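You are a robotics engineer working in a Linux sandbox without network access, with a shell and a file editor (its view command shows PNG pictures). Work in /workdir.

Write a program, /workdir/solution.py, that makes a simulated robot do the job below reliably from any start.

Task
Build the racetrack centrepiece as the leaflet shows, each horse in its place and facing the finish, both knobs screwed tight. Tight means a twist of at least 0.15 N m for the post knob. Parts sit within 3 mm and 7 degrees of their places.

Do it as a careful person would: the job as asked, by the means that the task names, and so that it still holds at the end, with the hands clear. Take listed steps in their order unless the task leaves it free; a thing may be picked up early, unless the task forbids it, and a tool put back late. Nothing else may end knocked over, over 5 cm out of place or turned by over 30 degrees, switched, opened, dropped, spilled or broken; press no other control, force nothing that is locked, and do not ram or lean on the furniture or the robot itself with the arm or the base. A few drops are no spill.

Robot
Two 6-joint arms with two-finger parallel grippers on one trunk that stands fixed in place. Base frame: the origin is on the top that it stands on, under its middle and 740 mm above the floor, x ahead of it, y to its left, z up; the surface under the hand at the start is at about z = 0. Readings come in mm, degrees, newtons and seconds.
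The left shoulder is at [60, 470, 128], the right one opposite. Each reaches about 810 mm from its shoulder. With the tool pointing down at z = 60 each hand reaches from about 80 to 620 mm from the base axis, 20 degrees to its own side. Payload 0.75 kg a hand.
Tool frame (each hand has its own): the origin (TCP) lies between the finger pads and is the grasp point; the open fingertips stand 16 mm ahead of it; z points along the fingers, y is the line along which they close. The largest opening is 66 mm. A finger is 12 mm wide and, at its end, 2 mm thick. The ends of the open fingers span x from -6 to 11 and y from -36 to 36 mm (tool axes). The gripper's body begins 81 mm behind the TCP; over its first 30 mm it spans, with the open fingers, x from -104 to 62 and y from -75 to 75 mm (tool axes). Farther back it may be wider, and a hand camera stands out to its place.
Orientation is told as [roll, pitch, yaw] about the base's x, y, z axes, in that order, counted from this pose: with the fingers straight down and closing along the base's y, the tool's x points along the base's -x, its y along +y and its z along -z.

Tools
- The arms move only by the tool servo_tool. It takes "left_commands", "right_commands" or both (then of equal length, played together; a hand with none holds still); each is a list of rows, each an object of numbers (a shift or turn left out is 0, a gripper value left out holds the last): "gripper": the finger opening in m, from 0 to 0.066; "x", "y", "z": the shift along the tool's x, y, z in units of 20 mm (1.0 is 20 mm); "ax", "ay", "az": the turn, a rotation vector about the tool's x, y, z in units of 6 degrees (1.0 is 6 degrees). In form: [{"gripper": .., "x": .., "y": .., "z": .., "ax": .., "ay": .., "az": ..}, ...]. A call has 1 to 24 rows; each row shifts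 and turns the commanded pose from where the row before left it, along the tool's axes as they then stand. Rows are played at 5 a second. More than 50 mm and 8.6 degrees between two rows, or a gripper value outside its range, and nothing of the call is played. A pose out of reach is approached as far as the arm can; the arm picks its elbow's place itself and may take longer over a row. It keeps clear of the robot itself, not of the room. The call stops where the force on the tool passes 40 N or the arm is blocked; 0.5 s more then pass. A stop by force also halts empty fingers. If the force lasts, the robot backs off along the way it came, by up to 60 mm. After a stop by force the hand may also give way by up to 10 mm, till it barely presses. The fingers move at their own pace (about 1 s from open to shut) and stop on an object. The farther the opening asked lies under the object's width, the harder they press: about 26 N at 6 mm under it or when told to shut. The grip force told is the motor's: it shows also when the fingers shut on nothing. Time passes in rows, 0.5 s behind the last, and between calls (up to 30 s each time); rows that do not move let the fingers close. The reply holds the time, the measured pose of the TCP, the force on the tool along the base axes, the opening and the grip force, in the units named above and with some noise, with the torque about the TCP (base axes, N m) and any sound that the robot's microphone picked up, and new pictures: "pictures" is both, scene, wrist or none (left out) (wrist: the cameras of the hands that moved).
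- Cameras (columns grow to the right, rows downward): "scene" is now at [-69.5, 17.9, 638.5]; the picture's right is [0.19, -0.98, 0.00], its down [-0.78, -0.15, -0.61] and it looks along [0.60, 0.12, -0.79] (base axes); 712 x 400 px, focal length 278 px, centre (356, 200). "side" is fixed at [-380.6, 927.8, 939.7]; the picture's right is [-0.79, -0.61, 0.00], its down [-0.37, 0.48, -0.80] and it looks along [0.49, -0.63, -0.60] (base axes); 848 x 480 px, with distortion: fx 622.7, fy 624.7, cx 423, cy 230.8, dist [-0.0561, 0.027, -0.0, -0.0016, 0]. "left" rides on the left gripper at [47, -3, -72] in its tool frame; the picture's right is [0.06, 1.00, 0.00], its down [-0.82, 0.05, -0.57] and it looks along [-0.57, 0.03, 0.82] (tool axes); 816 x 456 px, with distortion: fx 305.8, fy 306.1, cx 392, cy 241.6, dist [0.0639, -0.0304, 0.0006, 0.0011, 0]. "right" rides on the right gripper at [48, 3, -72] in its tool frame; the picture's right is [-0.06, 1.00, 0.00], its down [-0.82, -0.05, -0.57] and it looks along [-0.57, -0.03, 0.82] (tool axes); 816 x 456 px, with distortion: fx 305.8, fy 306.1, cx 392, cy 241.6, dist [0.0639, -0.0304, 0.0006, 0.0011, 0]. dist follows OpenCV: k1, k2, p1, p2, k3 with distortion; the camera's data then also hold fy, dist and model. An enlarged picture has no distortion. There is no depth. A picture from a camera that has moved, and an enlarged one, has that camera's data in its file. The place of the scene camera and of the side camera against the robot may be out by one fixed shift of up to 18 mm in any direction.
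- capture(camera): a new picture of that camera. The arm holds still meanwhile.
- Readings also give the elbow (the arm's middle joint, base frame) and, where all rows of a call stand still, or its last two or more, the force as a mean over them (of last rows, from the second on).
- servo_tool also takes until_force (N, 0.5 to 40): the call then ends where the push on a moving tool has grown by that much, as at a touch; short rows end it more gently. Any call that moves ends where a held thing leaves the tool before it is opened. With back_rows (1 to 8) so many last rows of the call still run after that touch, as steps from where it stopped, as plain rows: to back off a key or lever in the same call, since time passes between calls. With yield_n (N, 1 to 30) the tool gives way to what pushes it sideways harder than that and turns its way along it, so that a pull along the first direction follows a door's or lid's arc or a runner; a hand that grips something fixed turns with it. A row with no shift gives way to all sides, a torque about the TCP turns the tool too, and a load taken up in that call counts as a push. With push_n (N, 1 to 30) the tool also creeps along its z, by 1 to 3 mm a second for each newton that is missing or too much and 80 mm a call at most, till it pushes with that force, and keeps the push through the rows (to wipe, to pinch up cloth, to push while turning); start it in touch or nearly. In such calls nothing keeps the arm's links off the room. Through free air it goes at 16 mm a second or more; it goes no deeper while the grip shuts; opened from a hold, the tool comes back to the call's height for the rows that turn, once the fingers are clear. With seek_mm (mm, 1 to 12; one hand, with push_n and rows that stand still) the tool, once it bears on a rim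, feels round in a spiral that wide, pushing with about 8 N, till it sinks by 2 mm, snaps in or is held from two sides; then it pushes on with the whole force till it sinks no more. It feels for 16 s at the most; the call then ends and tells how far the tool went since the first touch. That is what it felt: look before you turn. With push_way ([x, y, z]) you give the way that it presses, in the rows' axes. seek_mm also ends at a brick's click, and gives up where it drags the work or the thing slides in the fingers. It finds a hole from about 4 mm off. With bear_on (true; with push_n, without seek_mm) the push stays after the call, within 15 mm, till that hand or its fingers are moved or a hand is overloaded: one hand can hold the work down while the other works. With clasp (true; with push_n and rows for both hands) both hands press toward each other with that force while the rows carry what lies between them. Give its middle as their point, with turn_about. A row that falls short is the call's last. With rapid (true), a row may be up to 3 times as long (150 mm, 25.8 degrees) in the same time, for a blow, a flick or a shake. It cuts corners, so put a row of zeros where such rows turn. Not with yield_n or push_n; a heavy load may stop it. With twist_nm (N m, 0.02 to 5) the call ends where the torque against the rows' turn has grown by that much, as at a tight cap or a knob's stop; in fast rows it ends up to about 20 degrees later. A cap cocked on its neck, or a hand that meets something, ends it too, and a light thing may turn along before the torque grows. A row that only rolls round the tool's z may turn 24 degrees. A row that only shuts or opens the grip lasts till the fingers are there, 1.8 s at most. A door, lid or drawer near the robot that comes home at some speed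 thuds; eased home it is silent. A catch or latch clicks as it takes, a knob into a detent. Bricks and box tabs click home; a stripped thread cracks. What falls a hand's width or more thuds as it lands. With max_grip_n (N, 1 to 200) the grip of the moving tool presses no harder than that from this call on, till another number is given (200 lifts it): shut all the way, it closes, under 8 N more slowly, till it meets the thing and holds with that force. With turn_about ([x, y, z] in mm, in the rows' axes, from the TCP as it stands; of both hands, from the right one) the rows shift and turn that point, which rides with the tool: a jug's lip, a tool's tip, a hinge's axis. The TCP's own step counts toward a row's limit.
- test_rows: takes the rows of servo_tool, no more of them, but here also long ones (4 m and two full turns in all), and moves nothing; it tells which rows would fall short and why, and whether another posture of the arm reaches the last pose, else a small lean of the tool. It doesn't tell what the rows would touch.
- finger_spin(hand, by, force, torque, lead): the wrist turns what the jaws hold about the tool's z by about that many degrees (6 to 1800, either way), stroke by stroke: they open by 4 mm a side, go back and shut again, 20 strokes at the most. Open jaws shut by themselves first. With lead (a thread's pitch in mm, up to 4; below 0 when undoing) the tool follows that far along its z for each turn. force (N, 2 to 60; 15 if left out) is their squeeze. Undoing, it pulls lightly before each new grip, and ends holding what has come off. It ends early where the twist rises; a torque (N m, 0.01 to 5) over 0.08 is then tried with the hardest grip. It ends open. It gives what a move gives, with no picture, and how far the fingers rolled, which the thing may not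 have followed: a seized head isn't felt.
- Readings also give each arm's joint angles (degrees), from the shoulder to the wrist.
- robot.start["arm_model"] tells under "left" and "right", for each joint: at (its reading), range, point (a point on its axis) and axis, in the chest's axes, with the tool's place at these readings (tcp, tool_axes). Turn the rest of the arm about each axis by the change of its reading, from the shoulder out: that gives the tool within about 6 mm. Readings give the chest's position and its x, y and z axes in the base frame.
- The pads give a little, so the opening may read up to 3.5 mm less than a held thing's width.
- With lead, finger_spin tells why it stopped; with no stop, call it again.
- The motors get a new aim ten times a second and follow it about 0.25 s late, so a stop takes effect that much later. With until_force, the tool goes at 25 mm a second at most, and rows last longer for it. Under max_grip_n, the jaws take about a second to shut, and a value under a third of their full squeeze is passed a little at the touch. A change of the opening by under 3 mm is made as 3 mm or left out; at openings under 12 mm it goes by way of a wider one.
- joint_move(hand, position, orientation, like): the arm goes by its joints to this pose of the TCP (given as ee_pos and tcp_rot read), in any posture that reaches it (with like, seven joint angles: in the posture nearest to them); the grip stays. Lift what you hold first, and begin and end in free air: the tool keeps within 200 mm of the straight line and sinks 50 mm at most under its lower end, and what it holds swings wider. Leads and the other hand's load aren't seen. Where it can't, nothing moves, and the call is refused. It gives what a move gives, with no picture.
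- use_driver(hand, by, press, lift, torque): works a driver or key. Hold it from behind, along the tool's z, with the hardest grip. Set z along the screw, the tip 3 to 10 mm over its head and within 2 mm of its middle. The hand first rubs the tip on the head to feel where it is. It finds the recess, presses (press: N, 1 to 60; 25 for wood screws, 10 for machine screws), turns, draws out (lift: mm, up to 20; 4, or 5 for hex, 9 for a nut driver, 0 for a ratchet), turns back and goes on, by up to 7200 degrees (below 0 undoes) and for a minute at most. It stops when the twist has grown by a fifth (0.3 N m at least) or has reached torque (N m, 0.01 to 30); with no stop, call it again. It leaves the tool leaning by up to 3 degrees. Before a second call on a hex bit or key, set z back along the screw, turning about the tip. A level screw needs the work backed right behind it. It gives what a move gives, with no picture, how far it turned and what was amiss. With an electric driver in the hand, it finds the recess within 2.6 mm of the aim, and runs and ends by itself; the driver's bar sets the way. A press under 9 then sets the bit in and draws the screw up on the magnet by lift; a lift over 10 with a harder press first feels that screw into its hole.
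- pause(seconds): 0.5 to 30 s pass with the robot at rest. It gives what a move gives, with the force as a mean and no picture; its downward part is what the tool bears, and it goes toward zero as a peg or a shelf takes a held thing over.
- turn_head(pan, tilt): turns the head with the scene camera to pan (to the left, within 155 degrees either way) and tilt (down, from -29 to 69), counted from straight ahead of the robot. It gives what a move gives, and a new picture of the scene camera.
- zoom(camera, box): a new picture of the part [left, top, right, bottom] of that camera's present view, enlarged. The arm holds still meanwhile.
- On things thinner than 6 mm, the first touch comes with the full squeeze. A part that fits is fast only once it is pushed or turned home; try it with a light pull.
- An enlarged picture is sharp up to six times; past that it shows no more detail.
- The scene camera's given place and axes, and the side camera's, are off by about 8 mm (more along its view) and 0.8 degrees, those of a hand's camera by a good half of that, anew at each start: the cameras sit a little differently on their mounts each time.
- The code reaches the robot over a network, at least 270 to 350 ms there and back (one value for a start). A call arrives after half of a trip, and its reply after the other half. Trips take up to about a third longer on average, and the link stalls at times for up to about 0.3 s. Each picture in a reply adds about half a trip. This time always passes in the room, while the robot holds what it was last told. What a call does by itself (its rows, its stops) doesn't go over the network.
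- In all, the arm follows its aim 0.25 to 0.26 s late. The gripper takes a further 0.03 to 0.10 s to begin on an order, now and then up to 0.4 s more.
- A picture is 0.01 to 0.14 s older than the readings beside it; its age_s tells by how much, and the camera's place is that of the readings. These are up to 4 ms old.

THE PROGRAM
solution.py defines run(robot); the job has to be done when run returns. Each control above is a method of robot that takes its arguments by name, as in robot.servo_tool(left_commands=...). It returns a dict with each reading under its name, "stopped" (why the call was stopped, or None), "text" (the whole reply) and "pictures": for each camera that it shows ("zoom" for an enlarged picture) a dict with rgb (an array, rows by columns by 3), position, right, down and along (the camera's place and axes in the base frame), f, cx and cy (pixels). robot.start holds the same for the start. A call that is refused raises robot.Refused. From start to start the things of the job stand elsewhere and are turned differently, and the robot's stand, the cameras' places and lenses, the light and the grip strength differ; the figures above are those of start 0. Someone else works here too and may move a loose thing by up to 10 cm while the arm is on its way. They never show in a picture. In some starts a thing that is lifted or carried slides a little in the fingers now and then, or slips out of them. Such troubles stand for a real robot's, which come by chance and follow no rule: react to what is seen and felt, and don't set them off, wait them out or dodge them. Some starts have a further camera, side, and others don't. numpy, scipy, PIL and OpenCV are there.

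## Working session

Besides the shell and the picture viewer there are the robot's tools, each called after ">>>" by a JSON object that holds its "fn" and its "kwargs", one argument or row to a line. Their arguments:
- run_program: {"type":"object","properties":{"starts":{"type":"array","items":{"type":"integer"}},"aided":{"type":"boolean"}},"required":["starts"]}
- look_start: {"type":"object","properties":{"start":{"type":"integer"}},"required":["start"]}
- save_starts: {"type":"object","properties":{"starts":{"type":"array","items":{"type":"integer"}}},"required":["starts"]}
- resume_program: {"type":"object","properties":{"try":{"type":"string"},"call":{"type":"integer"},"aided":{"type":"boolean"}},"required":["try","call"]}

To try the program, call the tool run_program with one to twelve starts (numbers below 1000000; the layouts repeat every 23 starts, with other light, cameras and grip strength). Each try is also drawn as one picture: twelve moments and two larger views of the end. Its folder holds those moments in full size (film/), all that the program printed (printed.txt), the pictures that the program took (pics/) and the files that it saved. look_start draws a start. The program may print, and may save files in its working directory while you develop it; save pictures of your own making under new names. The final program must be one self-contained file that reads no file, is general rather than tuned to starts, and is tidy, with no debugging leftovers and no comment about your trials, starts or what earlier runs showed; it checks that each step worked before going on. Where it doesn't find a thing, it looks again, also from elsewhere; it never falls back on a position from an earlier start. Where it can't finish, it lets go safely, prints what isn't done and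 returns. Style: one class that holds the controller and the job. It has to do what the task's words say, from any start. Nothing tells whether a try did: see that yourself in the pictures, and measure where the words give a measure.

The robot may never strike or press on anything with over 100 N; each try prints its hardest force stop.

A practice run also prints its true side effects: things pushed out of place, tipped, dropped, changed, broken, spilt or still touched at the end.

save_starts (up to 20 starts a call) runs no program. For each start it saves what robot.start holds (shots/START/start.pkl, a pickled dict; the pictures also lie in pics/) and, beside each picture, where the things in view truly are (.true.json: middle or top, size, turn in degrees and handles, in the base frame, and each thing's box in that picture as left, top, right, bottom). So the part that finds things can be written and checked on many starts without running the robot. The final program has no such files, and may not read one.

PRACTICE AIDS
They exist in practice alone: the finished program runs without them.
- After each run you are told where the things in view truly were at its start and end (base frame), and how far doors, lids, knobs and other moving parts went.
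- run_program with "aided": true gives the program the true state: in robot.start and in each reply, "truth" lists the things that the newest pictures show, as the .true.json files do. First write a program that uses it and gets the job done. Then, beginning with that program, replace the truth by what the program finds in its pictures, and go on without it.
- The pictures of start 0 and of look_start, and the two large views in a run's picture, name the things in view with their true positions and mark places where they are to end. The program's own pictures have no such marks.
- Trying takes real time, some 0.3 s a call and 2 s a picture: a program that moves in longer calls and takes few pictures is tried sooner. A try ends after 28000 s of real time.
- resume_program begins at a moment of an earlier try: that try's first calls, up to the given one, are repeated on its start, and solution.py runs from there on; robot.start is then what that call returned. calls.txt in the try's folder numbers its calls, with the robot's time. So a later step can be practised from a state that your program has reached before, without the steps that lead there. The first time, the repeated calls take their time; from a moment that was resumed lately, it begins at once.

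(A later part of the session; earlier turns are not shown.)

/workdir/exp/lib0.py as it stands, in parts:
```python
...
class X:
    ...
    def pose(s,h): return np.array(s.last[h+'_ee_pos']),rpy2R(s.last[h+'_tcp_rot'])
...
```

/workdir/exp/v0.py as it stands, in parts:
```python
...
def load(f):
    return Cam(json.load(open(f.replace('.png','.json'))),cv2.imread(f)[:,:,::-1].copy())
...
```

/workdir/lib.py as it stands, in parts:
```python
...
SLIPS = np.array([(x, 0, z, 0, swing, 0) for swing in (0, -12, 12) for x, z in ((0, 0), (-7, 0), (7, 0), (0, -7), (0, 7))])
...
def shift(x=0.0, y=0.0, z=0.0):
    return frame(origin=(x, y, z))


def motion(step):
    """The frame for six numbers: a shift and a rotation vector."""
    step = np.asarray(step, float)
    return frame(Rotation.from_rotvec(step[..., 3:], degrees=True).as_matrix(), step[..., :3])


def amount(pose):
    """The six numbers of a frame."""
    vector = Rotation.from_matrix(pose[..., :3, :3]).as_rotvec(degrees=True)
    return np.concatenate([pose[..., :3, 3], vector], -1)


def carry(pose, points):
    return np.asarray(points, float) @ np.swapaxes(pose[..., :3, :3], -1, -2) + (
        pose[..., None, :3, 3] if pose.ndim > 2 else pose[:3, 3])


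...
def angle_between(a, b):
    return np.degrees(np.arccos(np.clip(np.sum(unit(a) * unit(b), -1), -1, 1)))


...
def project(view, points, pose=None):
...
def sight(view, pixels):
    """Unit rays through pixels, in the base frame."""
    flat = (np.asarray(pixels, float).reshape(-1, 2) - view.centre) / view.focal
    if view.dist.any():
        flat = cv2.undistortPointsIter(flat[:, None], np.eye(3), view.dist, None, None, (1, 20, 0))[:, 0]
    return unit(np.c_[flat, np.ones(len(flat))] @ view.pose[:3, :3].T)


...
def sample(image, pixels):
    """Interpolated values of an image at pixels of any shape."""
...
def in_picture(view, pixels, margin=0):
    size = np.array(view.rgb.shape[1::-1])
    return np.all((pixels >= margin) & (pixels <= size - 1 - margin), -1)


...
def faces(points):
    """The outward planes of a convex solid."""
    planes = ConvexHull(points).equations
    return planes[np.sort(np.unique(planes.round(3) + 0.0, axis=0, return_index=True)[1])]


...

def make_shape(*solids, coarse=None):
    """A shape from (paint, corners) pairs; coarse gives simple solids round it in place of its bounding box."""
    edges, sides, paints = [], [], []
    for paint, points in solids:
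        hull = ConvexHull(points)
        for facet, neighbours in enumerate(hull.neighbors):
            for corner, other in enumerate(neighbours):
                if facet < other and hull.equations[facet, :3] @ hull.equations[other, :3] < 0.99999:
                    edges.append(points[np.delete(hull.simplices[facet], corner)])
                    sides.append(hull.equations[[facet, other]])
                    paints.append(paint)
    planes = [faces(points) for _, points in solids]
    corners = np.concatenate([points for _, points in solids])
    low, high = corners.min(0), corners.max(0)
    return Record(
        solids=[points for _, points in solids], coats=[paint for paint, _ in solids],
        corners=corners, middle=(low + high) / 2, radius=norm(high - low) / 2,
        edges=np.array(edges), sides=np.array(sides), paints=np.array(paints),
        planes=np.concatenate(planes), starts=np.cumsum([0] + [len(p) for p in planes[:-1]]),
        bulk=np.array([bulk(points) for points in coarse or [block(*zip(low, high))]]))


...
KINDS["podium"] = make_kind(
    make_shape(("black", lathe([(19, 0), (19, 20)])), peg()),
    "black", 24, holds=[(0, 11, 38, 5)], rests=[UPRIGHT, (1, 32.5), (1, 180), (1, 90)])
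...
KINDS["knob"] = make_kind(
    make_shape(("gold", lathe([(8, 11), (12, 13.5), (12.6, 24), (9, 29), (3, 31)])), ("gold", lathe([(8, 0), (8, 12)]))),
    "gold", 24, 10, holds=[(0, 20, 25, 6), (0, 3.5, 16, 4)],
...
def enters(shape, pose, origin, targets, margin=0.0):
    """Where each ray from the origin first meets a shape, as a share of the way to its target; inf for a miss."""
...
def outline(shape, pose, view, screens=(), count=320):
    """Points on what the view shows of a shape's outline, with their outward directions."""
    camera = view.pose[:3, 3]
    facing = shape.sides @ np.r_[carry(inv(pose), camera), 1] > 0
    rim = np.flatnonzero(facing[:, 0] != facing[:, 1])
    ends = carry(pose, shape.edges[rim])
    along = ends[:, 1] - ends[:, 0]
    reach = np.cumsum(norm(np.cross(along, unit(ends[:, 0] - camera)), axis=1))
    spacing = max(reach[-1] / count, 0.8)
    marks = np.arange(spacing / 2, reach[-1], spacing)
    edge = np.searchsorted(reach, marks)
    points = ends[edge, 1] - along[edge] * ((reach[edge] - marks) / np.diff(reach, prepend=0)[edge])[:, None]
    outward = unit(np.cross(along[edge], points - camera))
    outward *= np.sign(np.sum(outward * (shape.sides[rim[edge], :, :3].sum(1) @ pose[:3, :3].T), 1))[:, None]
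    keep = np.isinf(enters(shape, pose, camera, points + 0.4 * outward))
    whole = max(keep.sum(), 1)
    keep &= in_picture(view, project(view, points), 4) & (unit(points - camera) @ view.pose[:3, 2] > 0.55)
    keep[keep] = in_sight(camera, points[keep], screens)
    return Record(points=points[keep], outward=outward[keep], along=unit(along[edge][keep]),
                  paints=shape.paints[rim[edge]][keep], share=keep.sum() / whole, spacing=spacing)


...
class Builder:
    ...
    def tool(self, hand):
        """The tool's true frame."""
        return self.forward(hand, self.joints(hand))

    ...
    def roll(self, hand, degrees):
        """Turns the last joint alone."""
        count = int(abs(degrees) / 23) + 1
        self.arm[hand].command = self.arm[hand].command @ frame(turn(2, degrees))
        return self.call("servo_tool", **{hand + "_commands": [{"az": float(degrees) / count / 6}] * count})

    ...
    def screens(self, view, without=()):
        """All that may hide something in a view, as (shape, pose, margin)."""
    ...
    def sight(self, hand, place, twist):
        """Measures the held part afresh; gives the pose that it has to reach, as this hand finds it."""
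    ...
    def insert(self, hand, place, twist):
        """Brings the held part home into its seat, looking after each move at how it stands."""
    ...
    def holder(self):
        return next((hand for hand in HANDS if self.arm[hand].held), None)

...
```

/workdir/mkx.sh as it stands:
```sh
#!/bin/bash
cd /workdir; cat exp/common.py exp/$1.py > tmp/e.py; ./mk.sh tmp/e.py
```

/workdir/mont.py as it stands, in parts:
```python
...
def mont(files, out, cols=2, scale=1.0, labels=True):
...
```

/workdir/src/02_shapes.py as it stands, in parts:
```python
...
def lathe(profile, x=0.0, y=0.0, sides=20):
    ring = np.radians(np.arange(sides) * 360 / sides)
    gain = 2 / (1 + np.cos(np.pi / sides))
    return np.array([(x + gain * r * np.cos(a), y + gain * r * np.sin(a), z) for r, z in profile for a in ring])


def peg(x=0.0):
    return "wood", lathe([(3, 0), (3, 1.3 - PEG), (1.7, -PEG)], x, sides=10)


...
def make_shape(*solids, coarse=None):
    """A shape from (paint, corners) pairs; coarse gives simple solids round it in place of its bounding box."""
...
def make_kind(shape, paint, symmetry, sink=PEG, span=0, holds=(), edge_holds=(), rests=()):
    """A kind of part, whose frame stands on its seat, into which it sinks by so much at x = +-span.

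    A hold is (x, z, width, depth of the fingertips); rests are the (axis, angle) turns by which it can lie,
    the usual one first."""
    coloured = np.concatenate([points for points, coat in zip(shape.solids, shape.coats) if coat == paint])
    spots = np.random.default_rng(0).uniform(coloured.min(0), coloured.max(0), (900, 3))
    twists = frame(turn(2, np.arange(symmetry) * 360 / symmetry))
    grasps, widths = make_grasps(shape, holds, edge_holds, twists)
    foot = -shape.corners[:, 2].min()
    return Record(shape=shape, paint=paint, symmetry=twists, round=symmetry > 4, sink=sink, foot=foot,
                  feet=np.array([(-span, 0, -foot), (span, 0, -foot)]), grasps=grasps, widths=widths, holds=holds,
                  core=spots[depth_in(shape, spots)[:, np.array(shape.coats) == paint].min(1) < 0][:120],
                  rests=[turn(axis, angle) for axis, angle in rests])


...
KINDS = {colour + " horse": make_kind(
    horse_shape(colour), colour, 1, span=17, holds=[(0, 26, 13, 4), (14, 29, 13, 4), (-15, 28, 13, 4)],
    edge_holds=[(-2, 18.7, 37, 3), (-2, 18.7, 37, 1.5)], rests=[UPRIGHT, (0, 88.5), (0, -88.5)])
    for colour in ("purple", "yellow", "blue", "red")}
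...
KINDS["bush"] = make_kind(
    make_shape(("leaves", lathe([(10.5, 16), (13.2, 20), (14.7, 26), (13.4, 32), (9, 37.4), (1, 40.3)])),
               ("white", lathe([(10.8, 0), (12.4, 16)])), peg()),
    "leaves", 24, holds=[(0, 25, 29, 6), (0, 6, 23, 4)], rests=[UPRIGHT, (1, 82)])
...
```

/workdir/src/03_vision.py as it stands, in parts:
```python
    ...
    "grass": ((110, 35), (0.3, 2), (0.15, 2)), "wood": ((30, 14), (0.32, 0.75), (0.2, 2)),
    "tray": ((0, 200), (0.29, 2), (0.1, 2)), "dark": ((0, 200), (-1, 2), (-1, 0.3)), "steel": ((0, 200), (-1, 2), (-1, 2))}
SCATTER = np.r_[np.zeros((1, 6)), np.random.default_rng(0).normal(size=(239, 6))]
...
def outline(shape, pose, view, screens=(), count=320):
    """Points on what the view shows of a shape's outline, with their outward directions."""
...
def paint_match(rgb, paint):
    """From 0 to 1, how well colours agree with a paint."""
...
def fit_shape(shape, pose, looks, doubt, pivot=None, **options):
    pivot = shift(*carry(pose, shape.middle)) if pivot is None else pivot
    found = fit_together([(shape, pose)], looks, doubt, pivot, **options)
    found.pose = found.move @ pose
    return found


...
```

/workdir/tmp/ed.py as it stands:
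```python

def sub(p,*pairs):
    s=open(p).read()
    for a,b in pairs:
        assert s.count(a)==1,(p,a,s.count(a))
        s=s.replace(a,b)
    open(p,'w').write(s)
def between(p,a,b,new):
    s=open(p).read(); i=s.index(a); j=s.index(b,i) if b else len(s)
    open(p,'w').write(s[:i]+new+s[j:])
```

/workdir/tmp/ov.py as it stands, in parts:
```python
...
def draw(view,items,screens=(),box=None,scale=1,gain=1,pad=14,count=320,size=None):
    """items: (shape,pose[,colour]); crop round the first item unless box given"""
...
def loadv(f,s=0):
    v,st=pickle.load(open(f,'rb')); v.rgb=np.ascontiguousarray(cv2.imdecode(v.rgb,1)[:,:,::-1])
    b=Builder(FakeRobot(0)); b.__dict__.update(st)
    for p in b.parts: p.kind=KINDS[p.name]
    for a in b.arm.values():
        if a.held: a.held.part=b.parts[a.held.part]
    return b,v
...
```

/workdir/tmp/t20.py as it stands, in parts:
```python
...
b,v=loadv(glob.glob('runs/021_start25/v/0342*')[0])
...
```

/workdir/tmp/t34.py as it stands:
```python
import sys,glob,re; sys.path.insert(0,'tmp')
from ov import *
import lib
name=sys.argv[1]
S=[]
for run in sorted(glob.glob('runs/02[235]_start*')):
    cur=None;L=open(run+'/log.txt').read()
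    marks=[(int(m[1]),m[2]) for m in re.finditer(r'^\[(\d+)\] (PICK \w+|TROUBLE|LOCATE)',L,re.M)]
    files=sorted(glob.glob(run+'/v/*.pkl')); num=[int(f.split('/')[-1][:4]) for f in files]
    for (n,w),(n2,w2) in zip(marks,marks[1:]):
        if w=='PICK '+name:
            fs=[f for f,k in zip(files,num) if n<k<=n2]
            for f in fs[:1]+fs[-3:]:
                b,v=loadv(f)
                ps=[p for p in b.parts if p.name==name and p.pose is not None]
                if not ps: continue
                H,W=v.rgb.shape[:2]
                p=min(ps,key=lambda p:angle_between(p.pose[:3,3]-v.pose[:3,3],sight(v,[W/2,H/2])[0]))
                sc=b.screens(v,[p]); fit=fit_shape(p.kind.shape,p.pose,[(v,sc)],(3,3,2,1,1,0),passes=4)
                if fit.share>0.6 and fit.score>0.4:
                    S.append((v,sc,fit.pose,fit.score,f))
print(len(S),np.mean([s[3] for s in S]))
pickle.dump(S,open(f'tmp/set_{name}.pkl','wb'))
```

```bash
cd /workdir && cat > tmp/e1.py <<'EOF'
from ed import *
sub('src/02_shapes.py',
('''    make_shape(("leaves", lathe([(10.5, 16), (13.2, 20), (14.7, 26), (13.4, 32), (9, 37.4), (1, 40.3)])),
               ("white", lathe([(10.8, 0), (12.4, 16)])), peg()),''','''    make_shape(("roses", lathe([(10.9, 16.2), (13.6, 20.8), (14.6, 26), (13.6, 31.2), (10.9, 35.8), (6.6, 39), (1.5, 40.5)])),
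               ("stone", lathe([(10.8, 0), (12.4, 16)])), peg()),'''),
('''    coloured = np.concatenate([points for points, coat in zip(shape.solids, shape.coats) if coat == paint])
''','''    coloured = np.concatenate([points for points, coat in zip(shape.solids, shape.coats) if coat == shape.coats[0]])
'''),
('np.array(shape.coats) == paint]','np.array(shape.coats) == shape.coats[0]]'))
sub('src/03_vision.py',('''"steel": ((0, 200), (-1, 2), (-1, 2))}''','''"steel": ((0, 200), (-1, 2), (-1, 2)),
    "roses": ((65, 85), (0.25, 2), (0.06, 0.7)), "stone": ((0, 200), (-1, 0.48), (0.12, 0.8))}'''))
EOF
python3 tmp/e1.py; ./mkx.sh e9; sed -n 112,142p src/02_shapes.py; for n in trophy podium knob post fence; do python3 tmp/t34.py $n; done; cat > tmp/t36.py <<'EOF'
import sys,glob,re; sys.path.insert(0,'tmp')
from ov import *
for name in 'bush trophy podium knob post fence'.split():
    S=pickle.load(open(f'tmp/set_{name}.pkl','rb')); sh=KINDS[name].shape; C={k:[] for k in set(sh.coats)}; sc_=[]
    for v,sc,pose,*_ in S:
        f=fit_shape(sh,pose,[(v,sc)],(1,1,.7,.5,.5,0),passes=2); o=outline(sh,f.pose,v,sc); sc_.append(f.score)
        c=sample(v.rgb,project(v,o.points-1.2*o.outward))
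        for k in C: C[k].append(c[o.paints==k])
    print(name,np.percentile(sc_,[0,10,50]).round(2))
    for k in C:
        c=np.concatenate(C[k])
        if len(c)<50: continue
        hsv=cv2.cvtColor(c[None].astype(np.float32)/255,cv2.COLOR_RGB2HSV)[0]
        print('  ',k,paint_match(c[None],k).mean().round(2),*np.percentile(hsv,[5,15,50,85,95],axis=0).T.round(2))
EOF
python3 tmp/t36.py
```

```text
def horse_shape(colour):
    pieces = [
        [(-39, 35.5), (-36, 38.5), (-23, 40), (-18.5, 38), (-22.5, 32.5), (-30, 31.5)],
        [(-37, 46.5), (-29.5, 41), (-27, 38), (-36, 38.5)],
        [(-22.5, 32.5), (-18.5, 38), (2, 37), (19, 31.5), (17.5, 20.5), (-13, 17), (-19, 20.5)],
        [(2, 37), (16, 46), (25, 47.5), (30, 46), (22.5, 36.5), (19, 31.5)],
        [(25, 47.5), (29.5, 52), (30, 46)],
        [(22.5, 36.5), (30, 46), (37, 37.5), (38.5, 35), (36, 31.5), (32, 32)],
        [(17.5, 27), (24.5, 25), (22.5, 20), (17.5, 20.5)], [(24.5, 25), (37, 15.5), (35.5, 12), (22.5, 20)],
        [(10, 19), (17.5, 20.5), (20, 14), (14, 15)], [(20, 14), (11, 7.5), (8.5, 11), (14, 15)],
        [(-11, 17.5), (-13, 15.5), (-19, 13), (-23.5, 15), (-18.5, 18)], [(-19, 13), (-23.5, 7), (-27, 8), (-23.5, 15)],
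        [(-22, 29), (-19, 20.5), (-28, 18.5), (-30, 23.5)], [(-28, 18.5), (-35, 13), (-38, 16), (-30, 23.5)]]
    return make_shape(*[(colour, plate(piece, 6)) for piece in pieces],
                      (colour, block((-30, 30), (-7, 7), (0, 6))), peg(-17), peg(17))


def make_grasps(shape, holds, edge_holds, twists):
    """Tool frames on a part, and the part's width at each; holds close along its y, edge holds along its z."""
    tools, widths = np.zeros((0, 4, 4)), []
    for roll, tilts, group in ((0, (-8, -4, 4, 8, *range(-180, 180, 15)), holds),
                               (90, [side + tilt for side in (0, 180) for tilt in (-30, -15, -7, 0, 7, 15, 30)], edge_holds)):
        for (x, z, width, depth), tilt, flip in product(group, tilts, (0, 180)):
            tool = frame(turn(0, roll) @ turn(1, tilt) @ turn(2, flip) @ TOOL_DOWN, (x, 0, z)) @ shift(z=depth - FINGERTIPS)
            known = np.isclose(tools[:, None], twists @ tool).all((2, 3)).any()
            palm, tips = (depth_in(shape, carry(tool, np.concatenate(skins))).min() for skins in (PALM_SKIN, fingers(width).skins))
            if not known and palm > 7 and tips > -1.2:
                tools = np.r_[tools, [tool]]
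                widths.append(width)
    return tools, np.array(widths)


67 0.7494160354547967
46 0.6886181230480809
103 0.7850339218985773
65 0.7860966686774892
94 0.7833589588075117
bush [0.51 0.66 0.75]
   roses 0.99 [  4.41  18.87  84.   106.36 116.84] [0.35 0.4  0.46 0.6  0.69] [0.14 0.17 0.25 0.39 0.51]
   wood 0.47 [30.   31.35 34.29 41.35 66.14] [0.2  0.23 0.48 0.59 0.69] [0.12 0.15 0.46 0.59 0.87]
   stone 0.86 [ 18.86  34.29  64.    90.   102.36] [0.14 0.19 0.27 0.43 0.59] [0.15 0.19 0.31 0.5  0.67]
trophy [0.62 0.71 0.75]
   gold 0.96 [32.4  37.61 41.08 47.65 49.71] [0.48 0.51 0.61 0.76 0.96] [0.21 0.31 0.53 0.75 0.82]
podium [0.43 0.53 0.71]
   black 0.66 [ 12.    25.71  48.   101.25 220.  ] [0.03 0.05 0.15 0.52 0.67] [0.06 0.09 0.18 0.39 0.51]
knob [0.5  0.64 0.82]
   gold 0.94 [32.86 35.42 38.37 42.22 44.29] [0.47 0.58 0.68 0.75 0.8 ] [0.25 0.33 0.45 0.56 0.64]
post [0.58 0.69 0.79]
   white 0.87 [30.   33.   41.67 62.73 80.  ] [0.08 0.13 0.24 0.34 0.39] [0.35 0.42 0.54 0.71 0.82]
   steel 1.0 [ 24.    30.    38.18  55.38 145.93] [0.04 0.08 0.19 0.34 0.42] [0.19 0.27 0.42 0.55 0.63]
fence [0.51 0.67 0.8 ]
   white 0.91 [ 30.86  34.74  48.    77.14 130.  ] [0.03 0.07 0.13 0.25 0.38] [0.29 0.41 0.69 0.9  0.99]
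```

```bash
cd /workdir && cat > tmp/t37.py <<'EOF'
import sys; sys.path.insert(0,'tmp')
from ov import *
name=sys.argv[1]
S=sorted(pickle.load(open(f'tmp/set_{name}.pkl','rb')),key=lambda s:s[3]); S=S[:7]+S[-3:]
mont([draw(v,[(KINDS[name].shape,pose,(255,0,255))],sc,size=(260,260),count=70,gain=1.3) for v,sc,pose,*_ in S],'tmp/a.png',5); print([(round(s[3],2),s[4][5:]) for s in S])
EOF
python3 tmp/t37.py podium
```

```text
[(np.float64(0.43), '022_start29/v/0162_right.pkl'), (np.float64(0.43), '022_start29/v/0162_right.pkl'), (np.float64(0.51), '022_start28/v/0159_right.pkl'), (np.float64(0.51), '022_start28/v/0159_right.pkl'), (np.float64(0.52), '022_start25/v/0308_zscene.pkl'), (np.float64(0.53), '025_start25/v/0336_right.pkl'), (np.float64(0.57), '022_start28/v/0188_right.pkl'), (np.float64(0.86), '022_start25/v/0307_right.pkl'), (np.float64(0.93), '022_start25/v/0258_right.pkl'), (np.float64(0.93), '022_start25/v/0258_right.pkl')]
```

View /workdir/tmp/a.png

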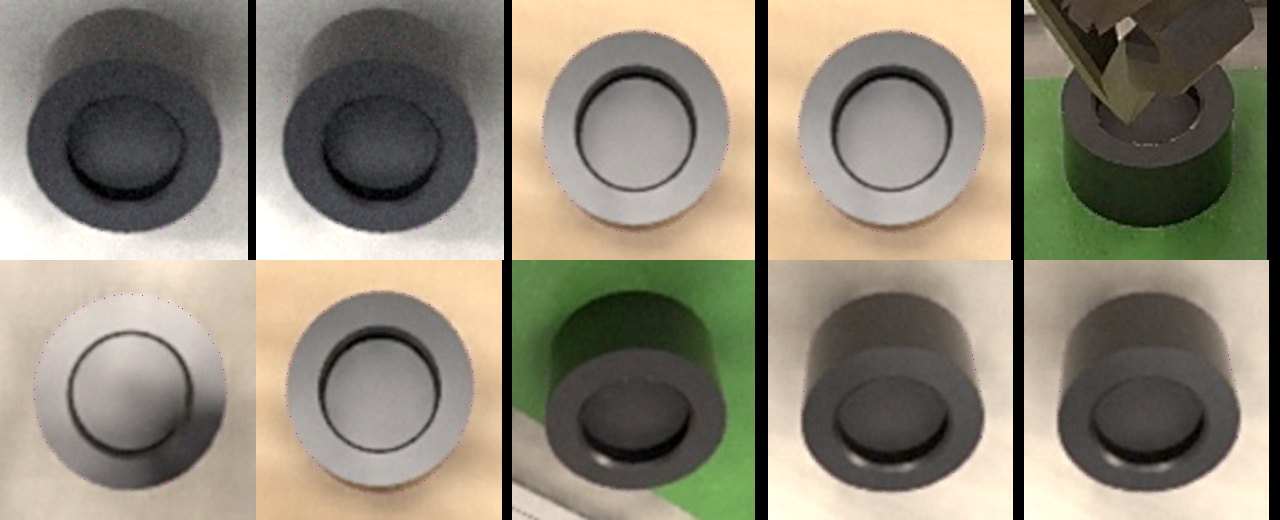

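```bash
cd /workdir && for r in runs/023_start{24,26,31,34} runs/025_start{25,27,30,31,32}; do echo == $r; sed -n '/PICK knob/,$p' $r/log.txt | grep -B4 -A14 "handover" | grep "PICK\|grip\|held\|taker\|put \|TROUBLE\|LAY" | sed 's/\[([0-9]*, [0-9.]*)\]//; s/  */ /g' | cut -c1-75 | awk '/PICK/{if($8==25&&$6<16)next} {print}' | sed 's/\] \[.*/]/' ; done | head -150
```

```text
== runs/023_start24
 grip 14.9 of 16
 held 0.92 [ 1.98 0.19 -0.91 -0.08 -2.09 -0.03]
 held 0.96 [ 0.09 0.06 -0.09 0.04 -0.13 0.04]
 taker 0.86 [ 1.02 -0.19 2.67 0.27 -0.07 0.06]
 grip 23.2 of 25
 held 0.94 [ 0.22 -0.09 -1.32 0.04 0.1 -0.01]
 held 0.91 [-0.02 0.01 0.13 -0. 0.05 0.01]
 put 0.92 [ 1.16 -0.7 -3.07 -1.18 0.12 0.02]
 grip 23.2 of 25
 held 0.84 [ 0.08 0.56 -2.98 0.62 -12.52 -0.36]
 held 0.89 [ 0.27 -0.15 -0.47 0.09 0.17 0.01]
 taker 0.82 [-0.36 1.26 0.99 -0.15 0.01 -0.01]
 grip 23.2 of 25
 held 0.85 [-0.72 -0.19 0.65 -0.29 0.25 0.03]
 held 0.85 [ 0.43 -0.06 -0.46 -0.09 -1.73 0.01]
 put 0.93 [-0.76 -2.12 -2.48 0.11 -0.07 -0. ]
== runs/023_start26
 grip 14.8 of 16
 held 0.89 [ 1.71 0.17 -1.78 -0.21 4.81 -0.01]
 held 0.74 [ 0.15 -0.07 -0.05 -0.22 0.97 0.01]
 taker 0.93 [-0.41 -0.87 2.64 -0.07 -0.1 -0.03]
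 grip 22.4 of 25
 held 0.96 [-0.37 -0.05 -1.44 -0.08 0.57 0.01]
 held 0.83 [-0.34 -0.01 0.63 -0.2 0.16 0. ]
 put 0.91 [ 0.15 0.49 -2.63 -0.62 0.39 -0.02]
 grip 14.4 of 16
 held 0.86 [ 2.56 0.08 -0.69 -0.1 12.57 -0.08]
 held 0.93 [ 0.26 -0.03 -0.47 -0.09 -0.33 -0.09]
 taker 0.76 [-2.85 1.38 5.89 0.17 0.02 0.01]
 grip 22.2 of 25
 held 0.89 [ 1.57 -0.2 -4.56 -0.5 -1.05 -0.02]
 held 0.86 [-0.5 0.01 0.86 -0.19 -1.62 -0.02]
 put 0.95 [-1.49 -0.73 -2. 0.17 -0.32 0.01]
== runs/023_start31
 grip 13.8 of 16
 held 0.78 [ 4.23 0.15 0.77 0.08 -0. -0.14]
 held 0.82 [ 0.58 -0.12 -2.28 -0.01 -3.03 0. ]
 taker 0.85 [-1.11 -2.13 1.44 -0.12 0.03 0.03]
 grip 22.6 of 25
 held 0.89 [-0.79 0.26 0.04 -0.02 -0.89 0.01]
 held 0.84 [-0.41 -0.08 0.95 0.12 -0.84 0.01]
 put 0.93 [ 0.66 0.47 -2.4 -0.04 0.02 -0.07]
== runs/023_start34
 grip 14.9 of 16
 held 0.94 [ 1.02 -0.13 -2.19 0.07 -1.5 0.07]
 held 0.90 [ 0.14 -0.02 -0.26 0.05 0.03 0.02]
 taker 0.88 [-0.47 0.37 2.58 0.06 0.16 0. ]
 grip 23.3 of 25
 held 0.94 [ 0.31 -0.05 -0.64 -0. 0.02 -0. ]
 held 0.92 [-0.16 -0.02 0.24 0.02 0.02 -0.01]
 put 0.90 [ 0.42 -1.07 -3.53 -1.2 0.13 0.01]
 grip 14.2 of 16
 held 0.91 [ 0.76 0.19 -4.96 -0.11 -1.84 -0.05]
 held 0.90 [-0.03 -0.11 -0.03 -0.04 -0. 0.01]
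 taker 0.84 [-0.63 0.46 1.78 0.11 -0.03 0.04]
 grip 23.2 of 25
 held 0.94 [ 0.14 0. -0.61 0. -0.02 0. ]
 held 0.92 [-0.06 -0.04 0.09 -0.02 0.01 0. ]
 put 0.88 [ 2.39 -1.32 -3.27 -1.13 -0.18 0.01]
== runs/025_start25
 grip 15.2 of 16
 held 0.87 [ 0.62 -0.35 -1.72 -0.02 -2.74 -0.01]
 held 0.90 [ 1.87 -0.13 -3.56 -0.99 18.84 -0.35]
 taker 0.73 [ 0.31 -3.76 -4.39 -0.47 -0.54 -0.06]
 grip 24.4 of 25
 held 0.76 [ 0.34 0.58 0.58 -0.42 -12.7 -0.01]
 held 0.75 [-0.13 0.08 0.37 -0.12 0.61 0.01]
 put 0.03 [ 0.8 -0.74 -0.06 0.19 0.2 -0. ]
[577] TROUBLE the knob does not sit
 grip 14.0 of 16
 held 0.94 [-0.03 0.36 -1.13 -0.01 -0.66 -0.1 ]
 held 0.93 [ 0.27 0.02 -0.25 0.02 -0.15 -0.06]
 taker 0.91 [-1.49 -0.33 3.19 -0.01 0.01 0.05]
 grip 31.6 of 25
[816] TROUBLE the knob was missed
 grip 15.2 of 16
 held 0.60 [ 0.57 0.02 8.42 -0.14 14.05 -0.08]
 held 0.95 [-7.98 0.02 -0.13 -0.24 14.44 -0.09]
 taker 0.75 [ 0.34 -3.92 7.55 0.79 0.22 -0.2 ]
 grip 23.2 of 25
 held 0.92 [-0.74 -0.41 -0.61 0.77 4.04 -0. ]
 held 0.94 [ 0.3 -0.02 -0.39 0.17 -0.88 -0.01]
 put 0.86 [-0.08 -0.97 -3.24 0.21 0.11 -0.01]
== runs/025_start27
 grip 15.1 of 16
 held 0.88 [ 1.35 0.1 -0.95 -0.34 -2.28 -0.15]
 held 0.84 [ 0.34 -0.25 -0.07 0.16 -0.41 0.12]
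 taker 0.88 [ 0.54 -0.37 0.71 -0.34 -0.19 -0.21]
 grip 23.4 of 25
 held 0.90 [ 0.21 -0.02 -0.72 -0.03 -0.07 0.01]
 held 0.82 [-0.42 0.07 0.79 0. 0.12 0.01]
 put 0.88 [ 0.69 1.51 -3.09 0.62 0.28 0.04]
 grip 15.0 of 16
 held 0.94 [ 1.52 -0.08 -3.64 0.09 -0.5 0.05]
 held 0.84 [ 0.12 -0. -0.3 0.05 -0.15 0.04]
 taker 0.86 [-0.27 -0.3 0.7 -0.7 -0.17 0.04]
 grip 23.5 of 25
 held 0.90 [ 0.06 0.31 -1.39 -2.66 1.3 0.11]
 held 0.90 [-0.25 -0.11 0.44 -1.15 0.34 0.03]
 put 0.87 [-0.56 0.02 -2.12 0.16 -0.63 0.01]
== runs/025_start30
 grip 15.0 of 16
 held 0.94 [ 1.5 -0.02 -1.5 -0.03 -1.49 -0.04]
 held 0.89 [ 0.47 -0.05 -0.5 -0.01 -0.36 -0.02]
 taker 0.76 [-0.48 0.66 1.75 -0.91 0.1 0.02]
 grip 23.1 of 25
 held 0.84 [ 0.82 0.36 -0.5 -1.76 1.12 0.06]
 held 0.90 [-0.1 -0.12 0.14 -0.67 0.16 0.04]
 put 0.77 [ 0.51 -0.15 -3.68 0.5 -0.31 -0.02]
 grip 14.6 of 16
 held 0.86 [ 3.66 -0. -0.94 0.1 4.34 -0.04]
 held 0.74 [ 0.55 0.11 -0.62 0.01 1.44 -0.09]
 taker 0.88 [ 0.08 -0.64 2.24 -0.17 0.1 -0.04]
 grip 23.0 of 25
 held 0.88 [ 0.52 0.04 0.3 -0.2 1.49 -0.03]
 held 0.82 [-0.23 -0.11 0.59 -0.18 -0.02 -0.02]
 put 0.83 [-0.42 0.84 -4.91 -1.24 0.54 0.02]
== runs/025_start31
 grip 14.8 of 16
 held 0.84 [ 3.1 -0.03 -0.94 -0.61 -1.75 0.08]
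 held 0.75 [ 0.04 -0.06 -0.38 0.12 0.15 0.06]
 taker 0.79 [-1.18 -2.17 2.65 0.07 -0.03 -0.06]
 grip 23.1 of 25
 held 0.94 [ 1.41 0.4 -0.93 -0.24 0.45 -0.04]
 held 0.85 [-0.28 -0.03 0.5 -0.3 -0.48 -0.02]
 put 0.92 [ 2.46 1.57 -2.57 -0.35 0.48 -0.01]
 grip 14.8 of 16
 held 0.88 [ 1.56 -0.24 -0.72 0.08 -1.91 0.07]
 held 0.93 [ 0.05 -0.18 -0.02 0.03 -0.67 0.04]
 taker 0.86 [-2.08 2.03 -1.14 0.21 0.14 0.09]
 grip 22.9 of 25
 held 0.87 [ 0.06 0.12 -0.58 -0.05 -0.09 0.02]
 held 0.92 [-0.1 0.08 0.34 0. -0.02 0.01]
 put 0.93 [-0.27 -0.42 -2.26 -0.51 -0.54 0.02]
== runs/025_start32
 grip 15.1 of 16
 held 0.90 [ 0.51 0.17 -1.96 0.1 15.51 0.06]
 held 0.90 [ 1.35 0.22 -2.77 -0.71 1.47 -0.13]
 taker 0.74 [-1.48 -3.31 -2.56 0.18 0.04 0.04]
 grip 24.5 of 25
 held 0.77 [-0.72 0.01 0.07 -0.76 -0.84 -0.07]
 held 0.74 [-1.26 -0.48 2.08 0.24 -0.23 0.03]
 put 0.23 [ 0.65 0.49 -0.64 -0.07 0.1 0.03]
[663] TROUBLE the knob does not sit
 grip 15.1 of 16
 held 0.91 [ 0.78 0.31 -1.87 -0.06 -1.64 -0.03]
 held 0.97 [ 0.18 -0.02 -0.22 0.02 -0.13 0.03]
 taker 0.92 [-1.44 2.94 1.87 -0.11 0.07 0.08]
 grip 23.4 of 25
```

```bash
cd /workdir && grep -n "handover" runs/025_start32/log.txt; ls runs/025_start25/v | awk -F_ '($1>=549&&$1<=577)||($1>=802&&$1<=816)' | tr '\n' ' '; echo; ls runs/025_start32/v | awk -F_ '($1>=636&&$1<=663)' | tr '\n' ' '; cat > tmp/t38.py <<'EOF'
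import sys,glob; sys.path.insert(0,'tmp')
from ov import *
ims=[];name=sys.argv[1]
for a in sys.argv[2:]:
  run,ns=a.split(':'); lo,hi=map(int,ns.split('-'))
  for f in sorted(glob.glob(f'runs/{run}/v/*.pkl')):
    n=int(f.split('/')[-1][:4])
    if not lo<=n<=hi or 'pano' in f: continue
    b,v=loadv(f); H,W=v.rgb.shape[:2]
    for h,a in b.arm.items():
        if a.held and a.held.part.pose is None: a.held.part.pose=b.tool(h)@a.held.in_hand
    p=min([p for p in b.parts if name in p.name and p.pose is not None],key=lambda p:angle_between(p.pose[:3,3]-v.pose[:3,3],sight(v,[W/2,H/2])[0])+norm(p.pose[:3,3]-v.pose[:3,3])/10)
    if not in_picture(v,project(v,carry(p.pose,p.kind.shape.middle))): continue
    im=draw(v,[(p.kind.shape,p.pose,(255,0,255))],b.screens(v,[p]),size=(260,260),count=70,gain=1.3,pad=25); cv2.putText(im,f.split('/')[-1][:-4],(3,12),0,.45,(0,255,255))
    ims.append(im)
mont(ims,'tmp/a.png',min(6,len(ims)))
EOF
python3 tmp/t38.py knob 025_start25:549-575 025_start32:636-661 025_start25:802-816
```

```text
408:[378] MOVE right cost 8.4 handover t 535.1
728:[641] MOVE left cost 10.7 handover t 901.0
833:[868] MOVE left cost 11.6 handover t 1207.0
0552_left.pkl 0556_left.pkl 0559_left.pkl 0562_right.pkl 0569_right.pkl 0570_zscene.pkl 0573_right.pkl 0577_right.pkl 0806_right.pkl 0809_right.pkl 0812_left.pkl 
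0637_left.pkl 0641_left.pkl 0645_left.pkl 0648_right.pkl 0655_right.pkl 0656_zscene.pkl 0659_right.pkl 0663_right.pkl 
```

View /workdir/tmp/a.png

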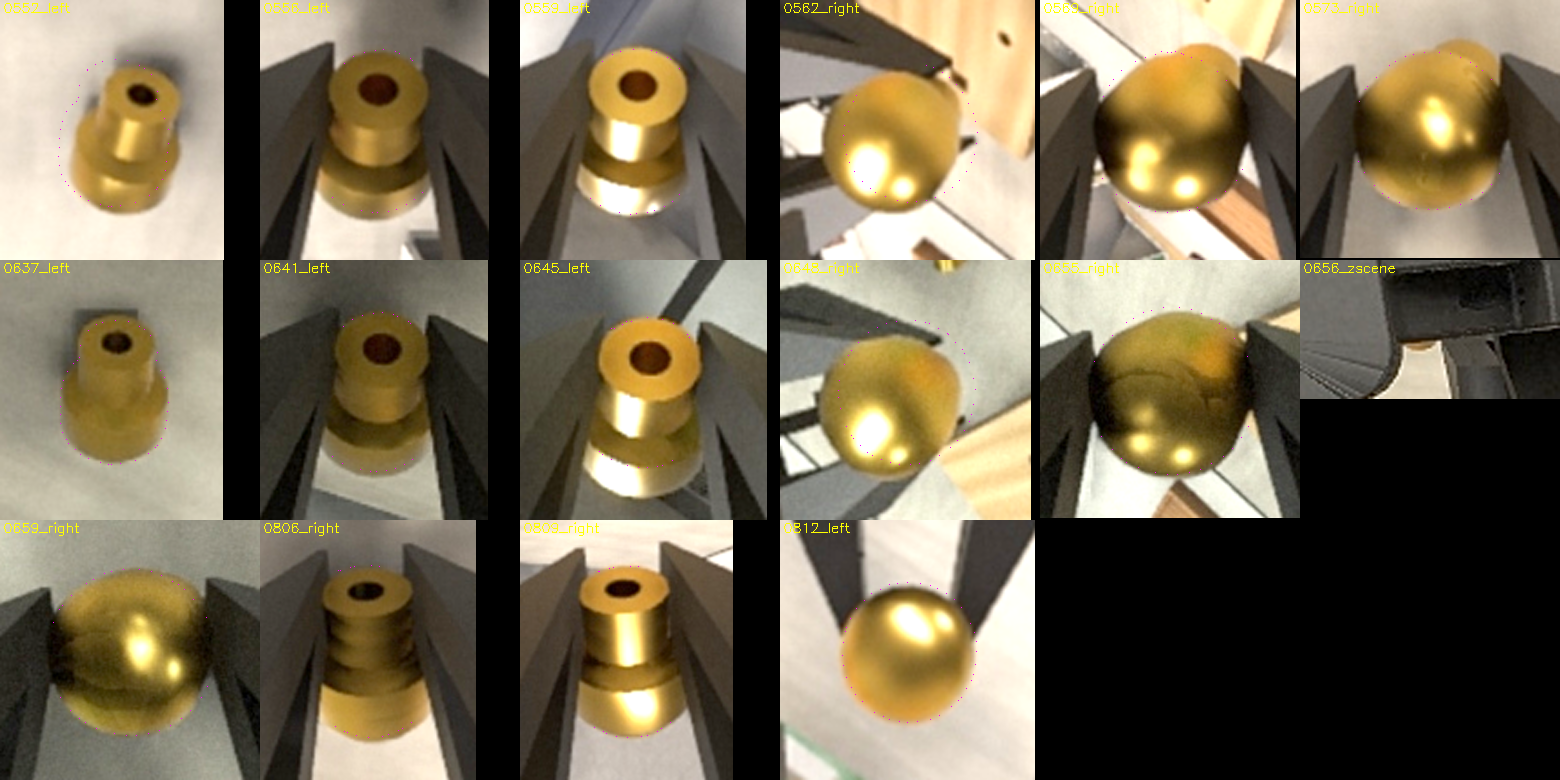

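```bash
cd /workdir && cat > tmp/e1.py <<'EOF'
from ed import *
sub('src/02_shapes.py',
('''def make_shape(*solids, coarse=None):
    """A shape from (paint, corners) pairs; coarse gives simple solids round it in place of its bounding box."""
''','''def make_shape(*solids, coarse=None, bore=0.0):
    """A shape from (paint, corners) pairs.

    coarse gives simple solids round it in place of its bounding box; bore is the radius of a hole in its underside."""
'''),
('''    planes = [faces(points) for _, points in solids]
''','''    ring = lathe([(bore, 0)]) if bore else np.zeros((0, 3))
    for ends in zip(ring, np.roll(ring, 1, 0)):
        edges.append(ends)
        sides.append([(0, 0, -1, -20), (*sum(ends), -1e6)])
        paints.append("bore")
    planes = [faces(points) for _, points in solids]
'''),
('''("gold", lathe([(8, 0), (8, 12)]))),''','''("gold", lathe([(8, 0), (8, 12)])),
               bore=3.3),'''),
('''make_shape(("black", lathe([(19, 0), (19, 20)])), peg())''','''make_shape(("lacquer", lathe([(19, 0), (19, 20)])), peg())'''))
sub('src/03_vision.py',
('''    keep = np.isinf(enters(shape, pose, camera, points + 0.4 * outward))
''','''    keep = np.isinf(enters(shape, pose, camera, points + 0.4 * outward)) | (shape.paints[rim[edge]] == "bore")
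'''),
('''(0.12, 0.8))}''','''(0.12, 0.8)),
    "lacquer": ((0, 200), (-1, 0.75), (-1, 0.6)), "bore": ((0, 200), (-1, 2), (-1, 0.5))}'''))
EOF
python3 tmp/e1.py; grep -n '"black"' src/40_find.py; ./mkx.sh e9; cat > tmp/t39.py <<'EOF'
import sys,glob; sys.path.insert(0,'tmp')
from ov import *
import lib
ims=[]
for a in '025_start25:556 025_start25:559 025_start32:641 025_start32:645 025_start25:806 025_start25:809 025_start25:858 025_start25:861 023_start26:503 023_start31:208'.split():
    run,n=a.split(':'); fs=glob.glob(f'runs/{run}/v/{int(n):04d}_*.pkl')
    if not fs: print('no',a); continue
    b,v=loadv(fs[0]); h=b.holder(); held=b.arm[h].held; tool=b.tool(h)
    looks=[(v,b.screens(v,[held.part]))]; pivot=tool@shift(z=10)
    fits=[fit_shape(held.part.kind.shape,pivot@motion(s)@shift(z=-10)@held.in_hand,looks,(3,1,3,2,4,1),pivot,passes=4) for s in SLIPS]
    fits.sort(key=lambda f:-f.score)
    print(a,*['%.2f/%.0f'%(f.score,amount(inv(pivot)@f.pose@inv(tool@held.in_hand)@pivot)[4]) for f in fits])
    ims.append(draw(v,[(held.part.kind.shape,fits[0].pose,(255,0,255))],looks[0][1],size=(300,330),count=70,gain=1.3))
mont(ims,'tmp/a.png',5)
EOF
python3 tmp/t39.py
```

```text
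67:        if kind.paint not in ("black", "white"):
68:            known = [(shape, pose) for shape, pose in known if shape.coats[0] not in ("black", "table")]
025_start25:556 0.89/-7 0.89/-5 0.89/-6 0.88/-7 0.87/-8 0.87/4 0.85/7 0.84/-9 0.83/-3 0.80/8 0.74/10 0.69/13 0.69/15 0.49/-2 0.48/4
025_start25:559 0.86/7 0.85/9 0.81/11 0.77/12 0.76/-2 0.75/1 0.74/-1 0.74/-5 0.72/-0 0.71/-6 0.69/16 0.68/17 0.67/-7 0.64/-9 0.46/-11
025_start32:641 0.86/-4 0.85/8 0.85/6 0.84/-6 0.84/-5 0.84/-7 0.83/-8 0.79/-9 0.79/10 0.78/-2 0.77/11 0.71/15 0.70/14 0.47/4 0.46/2
025_start32:645 0.85/-9 0.82/-8 0.77/-7 0.77/-7 0.70/-3 0.70/-2 0.69/-16 0.69/2 0.69/-0 0.62/6 0.61/13 0.61/6 0.60/1 0.53/-5 0.50/13
025_start25:806 0.93/-0 0.93/0 0.92/-1 0.92/1 0.90/-2 0.90/-2 0.88/3 0.86/-4 0.81/-5 0.72/-15 0.70/13 0.68/-14 0.68/12 0.67/5 0.62/12
025_start25:809 0.93/0 0.92/1 0.91/2 0.91/-0 0.90/-2 0.89/-1 0.87/3 0.87/-3 0.86/4 0.86/2 0.85/5 0.81/-4 0.67/12 0.65/-14 0.62/-14
025_start25:858 0.61/16 0.59/19 0.54/13 0.51/2 0.49/7 0.48/10 0.46/-8 0.43/-9 0.39/-15 0.39/-13 0.37/-13 0.36/-0 0.36/2 0.34/-0 0.29/11
025_start25:861 0.90/16 0.88/17 0.61/-2 0.58/9 0.58/4 0.58/0 0.56/2 0.49/-3 0.47/-9 0.46/-13 0.46/15 0.46/-12 0.42/11 0.39/-11 0.38/-17
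023_start26:503 0.84/12 0.84/10 0.83/12 0.82/13 0.81/6 0.80/5 0.80/16 0.79/3 0.76/-10 0.76/-11 0.76/-11 0.69/2 0.45/-11 0.41/-8 0.40/-0
023_start31:208 0.78/-0 0.78/-2 0.77/0 0.73/5 0.72/-4 0.72/-7 0.72/7 0.70/9 0.69/13 0.68/-12 0.51/-10 0.41/-1 0.35/-13 0.34/-13 0.33/11
```

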